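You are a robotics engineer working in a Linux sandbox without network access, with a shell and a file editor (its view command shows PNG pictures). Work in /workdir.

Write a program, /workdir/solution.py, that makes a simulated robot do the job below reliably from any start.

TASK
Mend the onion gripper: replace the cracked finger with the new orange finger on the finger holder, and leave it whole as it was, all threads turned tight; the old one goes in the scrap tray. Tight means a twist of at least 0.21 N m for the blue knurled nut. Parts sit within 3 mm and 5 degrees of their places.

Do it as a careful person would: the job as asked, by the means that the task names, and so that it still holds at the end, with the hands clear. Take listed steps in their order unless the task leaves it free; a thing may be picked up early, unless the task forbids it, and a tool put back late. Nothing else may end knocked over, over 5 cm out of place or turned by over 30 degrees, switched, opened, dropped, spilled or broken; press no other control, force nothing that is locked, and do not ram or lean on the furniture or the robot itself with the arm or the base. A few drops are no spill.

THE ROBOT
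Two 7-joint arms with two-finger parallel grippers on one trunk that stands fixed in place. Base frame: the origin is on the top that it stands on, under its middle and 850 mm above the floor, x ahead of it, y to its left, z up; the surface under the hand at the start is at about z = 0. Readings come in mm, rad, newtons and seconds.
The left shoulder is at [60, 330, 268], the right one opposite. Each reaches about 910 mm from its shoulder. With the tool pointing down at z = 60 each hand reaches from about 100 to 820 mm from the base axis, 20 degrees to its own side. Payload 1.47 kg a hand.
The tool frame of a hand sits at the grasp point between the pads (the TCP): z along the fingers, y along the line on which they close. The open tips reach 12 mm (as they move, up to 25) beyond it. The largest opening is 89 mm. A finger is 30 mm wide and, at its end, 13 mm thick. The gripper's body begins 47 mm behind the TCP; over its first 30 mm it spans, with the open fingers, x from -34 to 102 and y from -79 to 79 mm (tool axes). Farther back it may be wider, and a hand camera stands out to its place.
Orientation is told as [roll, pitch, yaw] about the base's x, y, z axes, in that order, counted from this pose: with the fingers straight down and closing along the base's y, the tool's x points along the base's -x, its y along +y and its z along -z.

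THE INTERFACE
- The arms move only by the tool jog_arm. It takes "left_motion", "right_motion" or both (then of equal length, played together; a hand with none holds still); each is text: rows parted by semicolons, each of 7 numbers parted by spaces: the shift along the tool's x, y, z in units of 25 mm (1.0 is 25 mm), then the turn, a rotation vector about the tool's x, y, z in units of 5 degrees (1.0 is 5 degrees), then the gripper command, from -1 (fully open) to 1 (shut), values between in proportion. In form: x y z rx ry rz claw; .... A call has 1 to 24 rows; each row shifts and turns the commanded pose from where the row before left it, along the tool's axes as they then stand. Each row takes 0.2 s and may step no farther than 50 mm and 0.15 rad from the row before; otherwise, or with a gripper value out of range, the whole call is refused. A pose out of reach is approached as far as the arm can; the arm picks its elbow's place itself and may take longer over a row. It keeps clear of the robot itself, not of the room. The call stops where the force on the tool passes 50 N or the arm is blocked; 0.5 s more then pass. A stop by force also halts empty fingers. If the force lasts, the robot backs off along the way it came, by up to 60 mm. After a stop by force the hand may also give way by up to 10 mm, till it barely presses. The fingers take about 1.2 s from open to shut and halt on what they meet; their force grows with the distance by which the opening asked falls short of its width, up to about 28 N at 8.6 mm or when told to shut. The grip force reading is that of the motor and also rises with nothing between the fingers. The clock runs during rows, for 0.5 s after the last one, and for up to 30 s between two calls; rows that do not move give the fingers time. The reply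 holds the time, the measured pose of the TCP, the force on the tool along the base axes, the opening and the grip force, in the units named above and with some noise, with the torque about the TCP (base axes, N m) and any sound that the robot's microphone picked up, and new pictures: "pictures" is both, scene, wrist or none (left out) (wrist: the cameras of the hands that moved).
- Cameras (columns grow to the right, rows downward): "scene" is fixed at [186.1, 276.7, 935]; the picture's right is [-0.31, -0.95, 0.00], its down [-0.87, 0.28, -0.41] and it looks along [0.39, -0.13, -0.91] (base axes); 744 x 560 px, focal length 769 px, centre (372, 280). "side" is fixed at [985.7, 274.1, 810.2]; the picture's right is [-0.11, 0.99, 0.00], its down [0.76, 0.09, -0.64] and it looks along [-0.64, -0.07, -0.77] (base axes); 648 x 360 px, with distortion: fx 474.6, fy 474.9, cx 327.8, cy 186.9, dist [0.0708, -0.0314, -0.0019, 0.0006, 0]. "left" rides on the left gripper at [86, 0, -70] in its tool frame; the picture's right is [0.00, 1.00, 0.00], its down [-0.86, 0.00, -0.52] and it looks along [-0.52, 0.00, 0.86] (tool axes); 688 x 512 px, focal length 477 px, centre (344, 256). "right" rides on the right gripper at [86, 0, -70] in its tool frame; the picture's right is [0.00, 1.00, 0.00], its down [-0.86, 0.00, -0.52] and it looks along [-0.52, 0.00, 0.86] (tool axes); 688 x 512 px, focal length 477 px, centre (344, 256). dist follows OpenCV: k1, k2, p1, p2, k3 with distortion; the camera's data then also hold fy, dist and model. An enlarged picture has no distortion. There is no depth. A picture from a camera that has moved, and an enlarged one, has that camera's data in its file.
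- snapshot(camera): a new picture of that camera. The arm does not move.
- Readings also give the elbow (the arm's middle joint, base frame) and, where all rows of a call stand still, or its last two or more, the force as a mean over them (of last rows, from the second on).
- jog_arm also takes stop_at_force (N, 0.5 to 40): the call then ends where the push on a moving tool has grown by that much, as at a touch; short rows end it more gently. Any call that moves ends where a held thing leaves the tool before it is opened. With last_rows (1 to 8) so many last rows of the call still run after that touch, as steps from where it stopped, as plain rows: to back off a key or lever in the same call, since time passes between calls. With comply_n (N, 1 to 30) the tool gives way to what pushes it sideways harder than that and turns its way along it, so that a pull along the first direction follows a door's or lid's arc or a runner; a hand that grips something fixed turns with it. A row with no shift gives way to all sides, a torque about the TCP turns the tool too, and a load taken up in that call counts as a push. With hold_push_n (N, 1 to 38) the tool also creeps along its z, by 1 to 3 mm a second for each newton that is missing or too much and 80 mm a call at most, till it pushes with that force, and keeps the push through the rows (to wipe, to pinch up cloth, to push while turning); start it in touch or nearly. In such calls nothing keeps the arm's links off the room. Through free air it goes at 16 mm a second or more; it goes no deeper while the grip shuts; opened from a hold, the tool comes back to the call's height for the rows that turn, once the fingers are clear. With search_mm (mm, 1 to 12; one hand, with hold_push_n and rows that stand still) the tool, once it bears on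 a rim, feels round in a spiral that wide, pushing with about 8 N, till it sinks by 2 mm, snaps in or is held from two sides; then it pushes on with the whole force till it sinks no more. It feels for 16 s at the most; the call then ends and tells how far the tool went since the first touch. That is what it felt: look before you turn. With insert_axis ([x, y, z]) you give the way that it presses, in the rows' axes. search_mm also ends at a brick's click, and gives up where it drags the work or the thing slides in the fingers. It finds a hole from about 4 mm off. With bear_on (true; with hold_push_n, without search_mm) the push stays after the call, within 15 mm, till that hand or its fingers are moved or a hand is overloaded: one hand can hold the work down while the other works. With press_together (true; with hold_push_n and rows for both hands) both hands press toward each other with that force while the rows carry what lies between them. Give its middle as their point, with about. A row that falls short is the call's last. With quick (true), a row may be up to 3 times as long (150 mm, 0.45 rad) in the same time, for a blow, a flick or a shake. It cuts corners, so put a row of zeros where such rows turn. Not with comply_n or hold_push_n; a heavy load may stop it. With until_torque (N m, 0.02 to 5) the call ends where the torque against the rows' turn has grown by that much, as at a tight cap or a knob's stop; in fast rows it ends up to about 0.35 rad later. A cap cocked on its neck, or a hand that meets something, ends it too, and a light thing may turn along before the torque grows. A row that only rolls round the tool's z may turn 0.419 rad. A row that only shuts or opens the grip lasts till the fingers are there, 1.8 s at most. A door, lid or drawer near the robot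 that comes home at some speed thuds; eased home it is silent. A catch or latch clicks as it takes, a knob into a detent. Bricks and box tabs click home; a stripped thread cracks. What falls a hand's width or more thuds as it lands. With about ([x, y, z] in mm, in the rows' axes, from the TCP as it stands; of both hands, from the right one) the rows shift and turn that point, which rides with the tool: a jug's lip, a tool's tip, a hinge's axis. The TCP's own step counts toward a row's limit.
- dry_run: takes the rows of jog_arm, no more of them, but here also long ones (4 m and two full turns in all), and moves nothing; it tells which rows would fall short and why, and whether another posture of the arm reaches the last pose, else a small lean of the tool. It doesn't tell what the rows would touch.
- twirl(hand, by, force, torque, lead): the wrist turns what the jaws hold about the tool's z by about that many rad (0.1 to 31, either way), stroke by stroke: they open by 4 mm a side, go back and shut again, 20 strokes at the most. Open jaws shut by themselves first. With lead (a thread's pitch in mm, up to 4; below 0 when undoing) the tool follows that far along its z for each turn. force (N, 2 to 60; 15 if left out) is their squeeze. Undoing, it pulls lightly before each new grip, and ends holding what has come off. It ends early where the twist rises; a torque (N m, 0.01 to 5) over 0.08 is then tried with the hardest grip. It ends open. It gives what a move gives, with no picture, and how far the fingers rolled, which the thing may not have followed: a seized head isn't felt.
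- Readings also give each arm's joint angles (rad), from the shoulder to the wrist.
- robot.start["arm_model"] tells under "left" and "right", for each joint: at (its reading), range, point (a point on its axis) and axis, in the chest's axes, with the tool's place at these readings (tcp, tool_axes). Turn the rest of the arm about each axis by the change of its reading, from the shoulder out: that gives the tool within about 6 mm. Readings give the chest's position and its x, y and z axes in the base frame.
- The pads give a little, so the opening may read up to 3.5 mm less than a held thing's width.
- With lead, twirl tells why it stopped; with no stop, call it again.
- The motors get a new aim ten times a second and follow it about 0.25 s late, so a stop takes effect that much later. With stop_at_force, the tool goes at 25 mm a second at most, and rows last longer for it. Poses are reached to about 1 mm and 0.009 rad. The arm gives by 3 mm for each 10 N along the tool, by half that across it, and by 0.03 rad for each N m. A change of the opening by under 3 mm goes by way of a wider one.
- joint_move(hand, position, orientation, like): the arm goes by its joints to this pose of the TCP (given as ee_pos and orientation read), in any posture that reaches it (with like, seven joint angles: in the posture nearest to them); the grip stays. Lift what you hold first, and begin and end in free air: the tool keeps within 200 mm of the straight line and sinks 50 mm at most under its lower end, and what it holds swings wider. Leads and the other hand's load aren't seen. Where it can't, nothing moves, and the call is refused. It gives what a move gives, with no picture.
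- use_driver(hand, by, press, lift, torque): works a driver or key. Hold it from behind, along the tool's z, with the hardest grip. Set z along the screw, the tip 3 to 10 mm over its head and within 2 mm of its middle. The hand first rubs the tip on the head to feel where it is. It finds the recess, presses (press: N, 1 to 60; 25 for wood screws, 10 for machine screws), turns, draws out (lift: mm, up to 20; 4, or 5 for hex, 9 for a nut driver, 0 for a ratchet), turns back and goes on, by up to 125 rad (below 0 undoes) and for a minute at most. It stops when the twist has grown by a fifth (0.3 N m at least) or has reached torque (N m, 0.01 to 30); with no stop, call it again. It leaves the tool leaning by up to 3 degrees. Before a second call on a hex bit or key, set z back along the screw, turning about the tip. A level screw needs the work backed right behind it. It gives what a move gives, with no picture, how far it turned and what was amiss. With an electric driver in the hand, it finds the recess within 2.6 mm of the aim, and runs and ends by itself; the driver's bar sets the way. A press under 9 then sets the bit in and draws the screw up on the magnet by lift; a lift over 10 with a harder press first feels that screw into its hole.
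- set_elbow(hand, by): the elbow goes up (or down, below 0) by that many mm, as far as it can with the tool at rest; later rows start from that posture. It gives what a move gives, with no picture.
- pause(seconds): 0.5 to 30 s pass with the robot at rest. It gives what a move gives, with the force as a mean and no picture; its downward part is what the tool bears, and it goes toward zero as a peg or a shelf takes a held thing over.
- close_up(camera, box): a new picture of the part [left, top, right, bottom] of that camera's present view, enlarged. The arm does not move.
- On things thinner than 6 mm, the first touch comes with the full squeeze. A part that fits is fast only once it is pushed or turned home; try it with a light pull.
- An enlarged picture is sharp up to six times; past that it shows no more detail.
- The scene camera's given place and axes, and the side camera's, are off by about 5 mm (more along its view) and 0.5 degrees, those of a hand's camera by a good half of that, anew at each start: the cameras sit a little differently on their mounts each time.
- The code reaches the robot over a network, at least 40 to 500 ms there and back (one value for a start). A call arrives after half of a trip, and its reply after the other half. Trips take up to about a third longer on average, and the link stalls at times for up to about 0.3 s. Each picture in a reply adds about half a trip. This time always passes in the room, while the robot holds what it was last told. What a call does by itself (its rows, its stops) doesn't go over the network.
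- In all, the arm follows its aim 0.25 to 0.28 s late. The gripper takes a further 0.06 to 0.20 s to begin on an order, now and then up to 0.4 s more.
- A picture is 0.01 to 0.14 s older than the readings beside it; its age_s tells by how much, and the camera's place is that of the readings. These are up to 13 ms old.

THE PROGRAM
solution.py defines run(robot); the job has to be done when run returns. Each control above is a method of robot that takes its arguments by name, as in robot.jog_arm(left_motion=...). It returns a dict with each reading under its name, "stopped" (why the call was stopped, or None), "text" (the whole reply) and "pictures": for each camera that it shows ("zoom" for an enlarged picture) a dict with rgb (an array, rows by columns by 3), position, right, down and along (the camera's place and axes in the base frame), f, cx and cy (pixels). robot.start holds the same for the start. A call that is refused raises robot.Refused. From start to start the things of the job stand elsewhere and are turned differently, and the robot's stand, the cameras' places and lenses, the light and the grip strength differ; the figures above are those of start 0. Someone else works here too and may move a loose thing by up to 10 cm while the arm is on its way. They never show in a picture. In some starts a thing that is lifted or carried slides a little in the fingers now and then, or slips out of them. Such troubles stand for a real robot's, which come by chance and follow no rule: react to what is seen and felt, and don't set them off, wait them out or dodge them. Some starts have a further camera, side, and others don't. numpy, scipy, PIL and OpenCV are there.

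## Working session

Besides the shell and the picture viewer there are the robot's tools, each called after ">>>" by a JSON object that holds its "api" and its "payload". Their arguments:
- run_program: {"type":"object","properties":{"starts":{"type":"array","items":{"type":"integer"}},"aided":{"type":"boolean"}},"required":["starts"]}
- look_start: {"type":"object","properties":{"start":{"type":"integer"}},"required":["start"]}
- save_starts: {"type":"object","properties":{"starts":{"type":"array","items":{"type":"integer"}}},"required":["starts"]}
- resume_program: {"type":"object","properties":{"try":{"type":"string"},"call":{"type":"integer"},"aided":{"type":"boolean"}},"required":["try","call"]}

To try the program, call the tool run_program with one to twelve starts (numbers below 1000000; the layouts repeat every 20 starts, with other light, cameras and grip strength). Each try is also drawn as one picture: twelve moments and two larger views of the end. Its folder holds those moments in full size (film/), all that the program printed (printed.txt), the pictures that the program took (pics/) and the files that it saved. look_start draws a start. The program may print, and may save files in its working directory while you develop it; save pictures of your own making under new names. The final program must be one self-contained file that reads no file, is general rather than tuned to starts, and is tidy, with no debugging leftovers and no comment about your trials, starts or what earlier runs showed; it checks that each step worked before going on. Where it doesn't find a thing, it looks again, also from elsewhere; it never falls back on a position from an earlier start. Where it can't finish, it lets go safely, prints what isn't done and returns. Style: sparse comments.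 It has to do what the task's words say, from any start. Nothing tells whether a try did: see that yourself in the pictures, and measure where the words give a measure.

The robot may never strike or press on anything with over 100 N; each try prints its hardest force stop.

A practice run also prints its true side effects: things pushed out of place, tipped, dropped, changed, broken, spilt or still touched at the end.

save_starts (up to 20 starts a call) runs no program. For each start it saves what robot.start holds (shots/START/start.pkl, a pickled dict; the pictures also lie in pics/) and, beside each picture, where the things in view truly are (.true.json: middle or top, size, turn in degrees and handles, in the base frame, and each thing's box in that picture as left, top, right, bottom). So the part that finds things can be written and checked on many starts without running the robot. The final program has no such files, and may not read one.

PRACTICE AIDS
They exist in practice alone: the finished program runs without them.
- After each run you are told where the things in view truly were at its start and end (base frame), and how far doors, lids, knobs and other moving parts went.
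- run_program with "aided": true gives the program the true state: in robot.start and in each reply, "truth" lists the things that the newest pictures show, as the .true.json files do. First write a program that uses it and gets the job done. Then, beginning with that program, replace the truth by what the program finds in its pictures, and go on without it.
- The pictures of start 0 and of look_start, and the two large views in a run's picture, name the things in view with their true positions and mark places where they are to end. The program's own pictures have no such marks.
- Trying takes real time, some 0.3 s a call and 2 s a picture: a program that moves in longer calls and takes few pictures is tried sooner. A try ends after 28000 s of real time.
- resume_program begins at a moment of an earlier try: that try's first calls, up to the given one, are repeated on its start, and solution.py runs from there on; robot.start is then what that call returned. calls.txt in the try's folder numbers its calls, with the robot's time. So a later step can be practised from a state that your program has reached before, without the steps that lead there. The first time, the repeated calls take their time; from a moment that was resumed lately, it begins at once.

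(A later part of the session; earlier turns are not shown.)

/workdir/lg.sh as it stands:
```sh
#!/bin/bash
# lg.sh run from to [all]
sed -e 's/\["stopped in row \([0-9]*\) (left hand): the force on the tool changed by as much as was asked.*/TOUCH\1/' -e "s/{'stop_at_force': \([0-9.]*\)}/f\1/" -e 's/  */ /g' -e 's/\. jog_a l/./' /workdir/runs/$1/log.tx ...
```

```bash
cd /workdir && grep -l TWIST runs/*/log.txt | paste -sd' '; for f in $(grep -l TWIST runs/0[0-3]*/log.txt); do echo $f; grep TWIST $f | awk '{printf "%s:%s ", $4,$5} END{print $0}' | cut -c1-330; done; grep -il "twirl\|torque" runs/0[01]*/printed.txt | head -30
```

```text
runs/023_start112/log.txt runs/023_start113/log.txt runs/023_start114/log.txt runs/023_start115/log.txt runs/023_start116/log.txt runs/023_start117/log.txt runs/023_start118/log.txt runs/023_start119/log.txt runs/046_start323/log.txt runs/049_start314/log.txt runs/049_start318/log.txt runs/049_start321/log.txt runs/049_start325/log.txt runs/049_start327/log.txt runs/049_start329/log.txt
runs/023_start112/log.txt
1:0.0 1:0.03 1:0.18 1:-0.01 1:0.16 1:0.14 1:0.13 1:0.0 1:0.04 1:0.02 1:0.01 1:0.1 1:0.01 1:0.07 1:-0.04 1:0.02 -1:-0.08 -1:-0.15 -1:-0.25 -1:-0.22 -1:-0.12 -1:-0.11 -1:-0.21 -1:-0.23 -1:-0.14 -1:-0.22 -1:-0.21 -1:-0.27 -1:-0.18 -1:-0.2 -1:-0.27 -1:-0.14  727.6 #415  TWIST -1 -0.14 -174.41 [178.0, 77.0]
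runs/023_start113/log.txt
1:0.09 1:0.08 1:0.09 1:0.12 1:0.05 1:0.28 -1:0.04 -1:-0.17 -1:-0.06 -1:-0.22 -1:-0.13 -1:-0.12 -1:-0.32 -1:-0.17 -1:-0.02 -1:-0.21 -1:-0.19 -1:-0.18 -1:-0.14 -1:-0.12 -1:-0.14 -1:-0.16  654.2 #406  TWIST -1 -0.16 -177.04 [-175.0, -104.0]
runs/023_start114/log.txt
1:0.16 1:0.18 1:0.23 1:0.13 1:0.23 1:0.32 -1:-0.05 -1:-0.15 -1:-0.12 -1:-0.18 -1:-0.12 -1:-0.15 -1:-0.11 -1:-0.05 -1:-0.06 -1:0.03 -1:-0.14 -1:-0.1 -1:-0.23 -1:-0.09 -1:-0.06 -1:-0.16  709.8 #420  TWIST -1 -0.16 -138.83 [-164.0, -151.0]
runs/023_start115/log.txt
1:-0.03 1:0.01 1:0.05 1:0.09 1:0.06 1:0.18 1:0.21 1:0.2 1:0.14 1:0.09 1:0.18 1:0.25 1:0.21 1:0.16 1:0.36 -1:0.0 -1:-0.21 -1:-0.08 -1:-0.17 -1:-0.13 -1:-0.3 -1:-0.04 -1:-0.11 -1:-0.21 -1:-0.22 -1:-0.19 -1:-0.3 -1:-0.27 -1:-0.09 -1:-0.18 -1:-0.24  816.6 #431  TWIST -1 -0.24 -175.33 [-178.0, 79.0]
runs/023_start116/log.txt
1:-0.08 1:0.02 1:0.02 1:0.17 1:0.08 1:0.14 1:0.11 1:0.14 1:0.15 1:0.12 1:0.04 1:0.06 1:0.12 1:0.18 1:0.3 -1:-0.01 -1:-0.15 -1:-0.08 -1:-0.23 -1:-0.05 -1:-0.16 -1:0.03 -1:-0.08 -1:0.03 -1:-0.01 -1:-0.03 -1:0.0 -1:-0.17 -1:-0.1 -1:0.01 -1:0.05  749.4 #414  TWIST -1 0.05 -200.89 [180.0, -157.0]
runs/023_start117/log.txt
1:0.17 1:0.18 1:0.25 1:0.28 -1:0.04 -1:-0.07 -1:-0.11 -1:-0.08 -1:-0.11 -1:0.0 -1:-0.08 -1:-0.06 -1:-0.06 -1:-0.07 -1:-0.1 -1:-0.14 -1:-0.13 -1:-0.11 -1:-0.06 -1:-0.12  688.2 #397  TWIST -1 -0.12 -179.39 [177.0, -39.0]
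runs/023_start118/log.txt
1:0.18 1:0.2 1:0.2 1:0.22 1:0.21 1:0.19 1:0.18 1:0.19 1:0.19 1:0.14 1:0.2 1:0.18 1:0.16 1:0.19 1:0.16 1:0.17 -1:0.14 -1:-0.16 -1:-0.2 -1:-0.09 -1:-0.21 -1:-0.15 -1:-0.22 -1:-0.14 -1:-0.25 -1:-0.19 -1:-0.14 -1:-0.25 -1:-0.23 -1:-0.1 -1:-0.22 -1:-0.08  681.9 #434  TWIST -1 -0.08 -214.01 [-173.0, -93.0]
runs/023_start119/log.txt
1:-0.2 1:-0.07 1:0.04 1:-0.13 1:0.01 1:0.12 1:0.13 1:0.14 1:0.21 1:0.14 1:0.14 1:0.24 1:0.17 1:0.25 1:0.24 1:0.05 -1:-0.02 -1:-0.21 -1:-0.16 -1:-0.16 -1:-0.25 -1:-0.06 -1:-0.1 -1:-0.33 -1:-0.23 -1:-0.12 -1:-0.16 -1:-0.15 -1:-0.09 -1:-0.22 -1:-0.15 -1:-0.12  654.7 #413  TWIST -1 -0.12 -168.68 [-167.0, -65.0]
runs/002_start3/printed.txt
runs/003_start3/printed.txt
runs/004_start3/printed.txt
runs/005_start3/printed.txt
runs/006_start3/printed.txt
runs/014_start18/printed.txt
runs/018_start8/printed.txt
```

```bash
cd /workdir && n=$(grep -n "> tighten" runs/049_start318/log.txt | sed 's/.*#\([0-9]*\).*/\1/'); ./lg.sh 049_start318 $((n-14)) 420 200 | grep -v "dry:" | cut -c1-200
```

```text
 646.3 #321 . [446.4, 363.7, 168.9] [ -0.4 -0.1 -71.9] F [0.2, -0.6, -0.3] Tz 0.03 w 29.5 j6 1.0 j7 2.159 el 544 
 650.0 #322 . {'until_torque': 0.16} [446.6, 364.2, 167.6] [ 0. 0.3 -21.9] F [2.6, 1.8, 0.5] Tz 0.06 w 29.5 j6 1.7 j7 -2.704 el 339 
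 651.4 #323 . [446.1, 363.3, 167.5] [ 0. 0.2 -21.9] F [-0.3, -0.2, 0.2] Tz -0.03 w 41.5 j6 1.7 j7 -2.702 el 339 
 655.1 #324 . [445.9, 363.6, 168.0] [ -0.3 -0.1 -71.9] F [0.9, -0.2, 0.3] Tz -0.03 w 41.5 j6 1.0 j7 2.173 el 544 
 655.1 #325 refit share 0.93 True onion gripper [445.5 364.1 0.0 y97 l0.0] err [-0.2 -0.3 -0.5] true yaw -173.0 tilt 0
 657.0 #326 . f4.0 [445.0, 364.1, 167.8] [ -0.3 -0.2 -72.1] F [0.5, 0.2, -0.4] Tz -0.02 w 41.5 j6 1.0 j7 2.169 el 541 
 658.1 #327 . f4.0 [445.3, 364.3, 168.7] [ -0.2 -0.2 -72.1] F [-1.3, 0.1, -0.5] Tz 0.03 w 41.5 j6 1.0 j7 2.169 el 541 
 659.8 #328 . [446.1, 364.4, 169.1] [ -0.1 -0.2 -72.1] F [3.1, 0.6, -0.4] Tz -0.01 w 28.9 j6 1.0 j7 2.169 el 541 
 661.1 #329 . {'until_torque': 0.16} [446.1, 364.3, 169.1] [ -0.1 -0.1 -89.1] F [0.7, 0.0, 0.4] Tz -0.14 w 28.9 j6 1.0 j7 1.923 el 535 ['stopped in row 2 (left hand): the torque grew by the amount ask
 662.6 #330 . [446.1, 364.3, 169.0] [ -0.1 -0.1 -89.1] F [0.0, 0.1, -0.2] Tz 0.01 w 43.3 j6 1.0 j7 1.925 el 535 
 664.7 #331 . f12.0 [446.0, 364.9, 194.4] [ 0. -0.1 -89.1] F [-0.5, 0.4, 0.3] Tz -0.01 w 43.3 j6 1.1 j7 1.929 el 531 
 664.7 #331 > find nut
 666.5 #332 . [462.2, 400.6, 266.9] [ 0. 0.1 -109.9] F [0.1, -0.7, 0.4] Tz -0.02 w 43.3 j6 1.4 j7 1.529 el 520 
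 670.9 #334 . [482.2, 347.9, 266.5] [ 0.2 0.1 152.4] F [0.0, -0.2, 1.0] Tz -0.01 w 43.3 j6 1.6 j7 0.141 el 464 
 670.9 #335 refit share 0.85 True onion gripper [446.0 363.9 0.0 y98 l0.0] err [ 0.3 -0.4 -0.5] true yaw -173.0 tilt 0
 670.9 #335 measure share 0.99 True nut [445.8 363.5 140.3 y98 l0.0] err [-0.2 -0.5 -0.7] true yaw -44.0 tilt 0
 670.9 #335 > tighten
 673.8 #336 . [482.1, 347.9, 266.5] [ 0.2 0.1 152.6] F [-0.3, 0.4, 0.3] Tz -0.01 w 41.1 j6 1.6 j7 0.143 el 464 
 673.8 #336 > locate onion gripper
 677.3 #337 . [446.1, 364.2, 246.2] [ -0.2 0.2 -114.9] F [-0.2, -0.2, -0.3] Tz 0.01 w 41.1 j6 1.3 j7 1.539 el 520 
 677.3 #338 refit share 0.95 True onion gripper [446.0 364.1 0.0 y98 l0.0] err [ 0.3 -0.2 -0.5] true yaw -173.0 tilt 0
 679.7 #339 . [446.3, 364.2, 200.7] [ -0.3 0.1 -115. ] F [-1.2, -0.6, 0.1] Tz 0.0 w 41.1 j6 1.2 j7 1.548 el 521 
 680.8 #340 . f4.0 [446.3, 364.2, 198.9] [ -0.2 0.2 -115. ] F [-0.6, -0.4, -0.1] Tz 0.01 w 41.1 j6 1.2 j7 1.548 el 521 
 680.8 #341 refit share 0.91 True onion gripper [445.7 364.1 0.0 y98 l0.0] err [-0. -0.2 -0.5] true yaw -173.0 tilt 0
 683.4 #342 . f4.0 [445.6, 364.9, 183.0] [ -0.2 0.2 -115. ] F [-0.7, -0.4, 0.5] Tz 0.0 w 41.1 j6 1.1 j7 1.552 el 519 
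 684.9 #343 . f4.0 [445.5, 363.8, 172.9] [ -0.2 0.2 -115. ] F [0.7, -0.4, -0.3] Tz -0.04 w 41.1 j6 1.1 j7 1.557 el 521 
 686.2 #344 . [445.1, 363.7, 172.6] [ -0.1 0.2 -144.1] F [-1.0, 0.4, 0.4] Tz -0.02 w 41.1 j6 1.2 j7 1.127 el 499 
 686.2 #345 refit share 0.89 True onion gripper [445.4 364.2 0.0 y97 l0.0] err [-0.4 -0.2 -0.5] true yaw -173.0 tilt 0
 688.4 #346 . f4.0 [445.3, 363.9, 168.6] [ -0.2 0.2 -143.8] F [-0.6, -0.3, 0.0] Tz -0.01 w 41.1 j6 1.2 j7 1.133 el 499 
 689.5 #347 . f4.0 [445.3, 363.8, 168.8] [ -0.2 0.2 -143.8] F [0.6, 0.3, 0.2] Tz -0.01 w 41.1 j6 1.2 j7 1.133 el 499 
 691.2 #348 . [445.2, 363.7, 168.9] [ -0.1 0.2 -143.9] F [0.4, -1.5, 1.3] Tz -0.05 w 29.5 j6 1.2 j7 1.133 el 499 
 703.9 #349 . twirl l {'hand': 'left', 'by': 3, 'force': 30, 'torque': 0.32, 'lead': 1.25} [445.3, 364.1, 168.7] [ -0.1 0.1 -164.1] F [-0.1, 0.5, -1.0] Tz 0.02 w 44.3 j6 1.2 j7 0.826 el 488 ['fingers 
 705.0 #350 . [445.3, 364.1, 168.7] [ -0.1 0.1 -164.1] F [0.0, 0.6, -0.5] Tz -0.01 w 44.3 j6 1.2 j7 0.826 el 488 
 707.0 #351 . f12.0 [445.1, 364.0, 193.8] [ -0.1 0.1 -164.1] F [0.1, -1.1, -0.6] Tz -0.06 w 44.3 j6 1.3 j7 0.812 el 486 
 708.6 #352 . [484.1, 366.9, 266.5] [ 0.2 -0.1 -175.2] F [0.1, 0.1, 0.6] Tz 0.02 w 44.3 j6 1.5 j7 0.569 el 494 
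 712.7 #354 . [442.1, 403.6, 266.5] [ 0. 0.2 -79. ] F [-0.6, 0.1, 1.4] Tz 0.01 w 44.3 j6 1.3 j7 1.988 el 530 
 712.7 #355 refit share 0.90 True onion gripper [445.9 364.1 0.0 y97 l0.0] err [ 0.1 -0.2 -0.5] true yaw -173.0 tilt 0
 712.7 #355 measure share 0.98 True nut [446.0 363.9 141.0 y97 l0.0] err [ 0. -0.1 -0. ] true yaw -59.0 tilt 0
 712.7 #355 PRINT The onion gripper is mended. 
 715.8 #356 . [441.8, 403.5, 266.0] [ 0. 0.2 -79.2] F [0.7, 1.0, -0.2] Tz -0.02 w 41.3 j6 1.3 j7 1.986 el 530 
 715.8 #356 > locate onion gripper
 719.4 #357 . [445.4, 363.7, 247.4] [ 0. 0.2 -175.1] F [1.2, -1.3, 1.4] Tz -0.01 w 41.3 j6 1.4 j7 0.639 el 477 
 719.4 #358 refit share 0.89 True onion gripper [445.8 364.2 0.0 y97 l0.0] err [ 0. -0.1 -0.5] true yaw -173.0 tilt 0
 721.9 #359 . [445.7, 364.7, 200.5] [ 0. 0.1 -175. ] F [-0.5, -0.1, -0.2] Tz -0.02 w 41.3 j6 1.3 j7 0.66 el 471 
 723.0 #360 . f4.0 [445.6, 364.7, 199.2] [ 0. 0.2 -175. ] F [-0.2, 0.5, -0.6] Tz -0.01 w 41.3 j6 1.3 j7 0.66 el 471 
 723.0 #361 refit share 0.93 True onion gripper [445.7 364.2 0.0 y97 l0.0] err [-0. -0.2 -0.5] true yaw -173.0 tilt 0
 725.5 #362 . f4.0 [445.8, 364.2, 183.4] [ 0. 0.1 -175. ] F [-0.1, 0.5, -1.2] Tz -0.01 w 41.3 j6 1.3 j7 0.668 el 473 
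 727.0 #363 . f4.0 [446.1, 364.4, 172.2] [ 0. 0.1 -175. ] F [0.9, -0.6, -0.6] Tz 0.01 w 41.3 j6 1.3 j7 0.674 el 471 
 728.4 #364 . [445.3, 364.4, 172.4] [ 0. 0.1 146.2] F [0.3, -0.2, 0.2] Tz 0.0 w 41.3 j6 1.4 j7 0.065 el 444 
 728.4 #365 refit share 0.76 True onion gripper [445.7 364.3 0.0 y98 l0.0] err [ 0.1 -0.1 -0.5] true yaw -173.0 tilt 0
 730.4 #366 . f4.0 [445.2, 364.4, 168.5] [ 0. 0. 146.2] F [-0.1, 0.5, 0.3] Tz 0.03 w 41.3 j6 1.4 j7 0.068 el 441 
 731.5 #367 . f4.0 [445.2, 364.5, 168.7] [ -0.1 0.1 146.2] F [-0.2, 0.2, 0.5] Tz 0.01 w 41.3 j6 1.4 j7 0.068 el 441 
 733.2 #368 . [445.7, 364.3, 168.6] [ -0.1 0.1 146.2] F [0.8, 0.2, 0.1] Tz 0.0 w 30.0 j6 1.4 j7 0.068 el 441 
 734.6 #369 . [445.7, 364.3, 168.6] [ 0. 0. 146.] F [0.1, 0.1, 0.1] Tz 0.13 w 30.0 j6 1.4 j7 0.063 el 441 
 734.6 #369 TWIST 1 0.13 -214.01 [-173.0, -59.0]
 736.1 #370 . [445.7, 364.3, 168.6] [ -0.1 0. 145.7] F [-0.3, -0.7, -0.5] Tz 0.08 w 29.4 j6 1.4 j7 0.059 el 441 
 736.1 #371 TWIST 1 0.08 -214.3 [-173.0, -59.0]
 738.2 #372 . [445.6, 364.2, 168.6] [ -0.3 0. 145.3] F [-0.8, 1.2, 0.2] Tz 0.16 w 29.4 j6 1.4 j7 0.056 el 441 
 738.2 #372 TWIST 1 0.16 -214.7 [-173.0, -59.0]
 739.7 #373 . [445.7, 364.3, 168.6] [ -0.1 -0.1 145. ] F [-0.2, -0.1, -0.9] Tz 0.11 w 29.4 j6 1.4 j7 0.049 el 443 
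 739.7 #374 TWIST 1 0.11 -214.98 [-173.0, -59.0]
 741.8 #375 . [445.7, 364.3, 168.6] [ -0.2 -0.1 144.6] F [0.3, 0.6, -0.3] Tz 0.19 w 29.4 j6 1.4 j7 0.044 el 442 
 741.8 #375 TWIST 1 0.19 -215.39 [-173.0, -59.0]
 743.2 #376 . [445.7, 364.3, 168.6] [ -0.2 -0.1 144.2] F [-0.1, 0.2, -0.5] Tz 0.14 w 29.4 j6 1.4 j7 0.037 el 442 
 743.2 #377 TWIST 1 0.14 -215.84 [-173.0, -59.0]
 745.4 #378 . [445.6, 364.3, 168.6] [ -0.3 -0.1 143.8] F [0.0, -0.8, 0.2] Tz 0.1 w 29.4 j6 1.4 j7 0.031 el 442 
 745.4 #378 TWIST 1 0.1 -216.19 [-173.0, -59.0]
 746.9 #379 . [445.6, 364.3, 168.6] [ -0.3 0. 143.4] F [0.0, -0.8, 0.1] Tz 0.08 w 29.4 j6 1.4 j7 0.026 el 442 
 746.9 #380 TWIST 1 0.08 -216.59 [-173.0, -60.0]
 748.9 #381 . [445.7, 364.3, 168.6] [ -0.1 -0.1 142.8] F [-0.3, 0.6, -0.7] Tz 0.09 w 29.4 j6 1.4 j7 0.014 el 439 
 748.9 #381 TWIST 1 0.09 -217.22 [-173.0, -60.0]
 750.4 #382 . [445.7, 364.3, 168.6] [ -0.2 -0.1 142.4] F [0.2, -0.4, -0.2] Tz 0.08 w 29.4 j6 1.4 j7 0.009 el 441 
 750.4 #383 TWIST 1 0.08 -217.56 [-173.0, -60.0]
 752.4 #384 . [445.7, 364.2, 168.6] [ -0.3 -0.2 142.3] F [0.5, 0.3, 0.3] Tz 0.11 w 29.4 j6 1.4 j7 0.009 el 442 
 752.4 #384 TWIST 1 0.11 -217.68 [-173.0, -60.0]
 754.0 #385 . [446.0, 364.2, 168.8] [ -0.1 -0.2 141.7] F [0.6, -0.3, -0.2] Tz 0.16 w 29.4 j6 1.4 j7 -0.003 el 437 
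 754.0 #386 TWIST 1 0.16 -218.31 [-173.0, -60.0]
 756.0 #387 . [446.0, 364.3, 168.8] [ -0.1 -0.2 141.3] F [-0.2, -0.1, 0.0] Tz 0.05 w 29.4 j6 1.4 j7 -0.01 el 437 
 756.0 #387 TWIST 1 0.05 -218.71 [-173.0, -60.0]
 757.5 #388 . [446.0, 364.3, 168.8] [ -0.1 -0.2 141. ] F [-0.5, -0.3, 0.1] Tz 0.08 w 29.4 j6 1.4 j7 -0.016 el 437 
 757.5 #389 TWIST 1 0.08 -219.0 [-173.0, -60.0]
 759.6 #390 . [446.0, 364.3, 168.9] [ -0.2 -0.2 140.6] F [0.9, -0.7, -0.5] Tz 0.1 w 29.4 j6 1.4 j7 -0.021 el 437 
 759.6 #390 TWIST 1 0.1 -219.4 [-173.0, -60.0]
 761.0 #391 . [446.0, 364.2, 168.8] [ -0.2 -0.2 140.2] F [-0.1, 0.0, -0.5] Tz 0.04 w 29.4 j6 1.4 j7 -0.028 el 437 
 761.0 #392 TWIST 1 0.04 -219.8 [-173.0, -60.0]
 763.2 #393 . [446.0, 364.2, 168.8] [ -0.4 -0.2 140.1] F [-0.8, -0.3, -0.2] Tz 0.04 w 29.4 j6 1.4 j7 -0.026 el 437 
 763.2 #393 TWIST -1 0.04 -219.91 [-173.0, -60.0]
 764.6 #394 . [445.9, 364.3, 168.8] [ -0.2 0.1 140.3] F [-1.1, -0.1, 0.2] Tz -0.13 w 29.4 j6 1.4 j7 -0.026 el 439 
 764.6 #395 TWIST -1 -0.13 -219.68 [-173.0, -59.0]
 766.7 #396 . [445.9, 364.3, 168.8] [ -0.2 0.1 140.7] F [0.7, 0.9, -0.3] Tz -0.1 w 29.4 j6 1.4 j7 -0.019 el 439 
 766.7 #396 TWIST -1 -0.1 -219.28 [-173.0, -59.0]
 768.2 #397 . [445.9, 364.3, 168.8] [ -0.2 0.1 141. ] F [1.0, 0.9, 0.0] Tz -0.09 w 29.4 j6 1.4 j7 -0.016 el 439 
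 768.2 #398 TWIST -1 -0.09 -218.99 [-173.0, -59.0]
 770.3 #399 . [445.9, 364.3, 168.8] [ -0.3 0.1 141.5] F [-0.1, 0.9, -1.2] Tz -0.17 w 29.4 j6 1.4 j7 -0.007 el 438 
 770.3 #399 TWIST -1 -0.17 -218.54 [-173.0, -59.0]
 771.8 #400 . [445.9, 364.3, 168.8] [ -0.2 0.1 141.8] F [0.2, -0.1, -0.7] Tz -0.19 w 29.4 j6 1.4 j7 -0.002 el 438 
 771.8 #401 TWIST -1 -0.19 -218.19 [-173.0, -58.0]
 773.9 #402 . [445.9, 364.3, 168.8] [ -0.3 0. 142.3] F [0.7, 0.7, 1.0] Tz -0.09 w 29.4 j6 1.4 j7 0.005 el 443 
 773.9 #402 TWIST -1 -0.09 -217.68 [-173.0, -58.0]
 775.4 #403 . [445.9, 364.3, 168.8] [ -0.2 0. 142.6] F [0.5, -0.3, -0.2] Tz -0.18 w 29.4 j6 1.4 j7 0.01 el 440 
 775.4 #404 TWIST -1 -0.18 -217.39 [-173.0, -57.0]
 777.5 #405 . [445.9, 364.3, 168.8] [ -0.2 0. 143.1] F [0.4, 0.2, 0.5] Tz -0.06 w 29.4 j6 1.4 j7 0.019 el 440 
 777.5 #405 TWIST -1 -0.06 -216.88 [-173.0, -57.0]
 779.0 #406 . [445.9, 364.3, 168.8] [ -0.2 0. 143.4] F [0.3, 0.6, 0.8] Tz -0.19 w 29.4 j6 1.4 j7 0.023 el 439 
 779.0 #407 TWIST -1 -0.19 -216.59 [-173.0, -56.0]
 781.4 #408 . [445.9, 364.3, 168.8] [ -0.2 0. 143.8] F [0.3, 0.8, 0.3] Tz -0.09 w 29.4 j6 1.4 j7 0.03 el 442 
 781.4 #408 TWIST -1 -0.09 -216.19 [-173.0, -56.0]
 782.8 #409 . [445.9, 364.3, 168.8] [ -0.2 0. 144.2] F [1.3, 0.7, -0.3] Tz -0.11 w 29.4 j6 1.4 j7 0.037 el 442 
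 782.8 #410 TWIST -1 -0.11 -215.79 [-173.0, -55.0]
 784.8 #411 . [445.9, 364.3, 168.8] [ -0.1 0. 144.6] F [0.1, 0.2, 0.8] Tz -0.22 w 29.4 j6 1.4 j7 0.042 el 441 
 784.8 #411 TWIST -1 -0.22 -215.39 [-173.0, -55.0]
 786.3 #412 . [445.9, 364.3, 168.8] [ -0.1 0. 145. ] F [0.7, 1.1, -1.0] Tz -0.16 w 29.4 j6 1.4 j7 0.049 el 441 
 786.3 #413 TWIST -1 -0.16 -214.98 [-173.0, -54.0]
 788.3 #414 . [445.9, 364.3, 168.8] [ -0.1 0. 145.5] F [0.5, 0.9, -0.1] Tz -0.1 w 29.4 j6 1.4 j7 0.054 el 441 
 788.3 #414 TWIST -1 -0.1 -214.53 [-173.0, -54.0]
 789.8 #415 . [445.9, 364.3, 168.8] [ -0.1 0. 145.9] F [-0.1, 0.9, 0.9] Tz -0.1 w 29.4 j6 1.4 j7 0.061 el 444 
 789.8 #416 TWIST -1 -0.1 -214.12 [-173.0, -53.0]
 791.9 #417 . [445.9, 364.3, 168.8] [ -0.1 0. 146. ] F [0.4, -1.3, -0.9] Tz 0.0 w 44.5 j6 1.4 j7 0.063 el 442 
 794.2 #418 . f12.0 [446.5, 364.5, 198.4] [ -0.1 0. 146.1] F [-0.1, 0.2, -0.4] Tz 0.01 w 44.5 j6 1.4 j7 0.045 el 448 
```

```bash
cd /workdir; cmp solution.py tmp/sol_044.py && echo same; ls; ls runs | tail -20; grep -n "SNUG\|TIGHT" -r src/*.py
```

```text
same
build.sh
dev.py
lg.sh
lib0.py
mk.sh
mont.py
pics
runs
shots
solution.py
src
start0
t1.py
t10.py
t11.py
t12.py
t12b.py
t13.py
t14.py
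t15.py
t2.py
t3.py
t4.py
t5.py
t6.py
t7.py
t8.py
t9.py
tmp
tools_truth.py
044_start319
045_start320
045_start321
045_start322
045_start323
045_start324
045_start325
045_start326
045_start327
045_start328
045_start329
046_start323
047_start325
048_start329
049_start314
049_start318
049_start321
049_start325
049_start327
049_start329
src/f_job.py:5:SNUG, TIGHT, STANDOFF = 0.16, 0.32, 50.0
src/f_job.py:349:            free = arm.screw(310, until_torque=SNUG, **({"hold_push_n": 3} if stroke < 2 else {}))
src/f_job.py:358:        for torque in (TIGHT, TIGHT, 0.85 * TIGHT):
```

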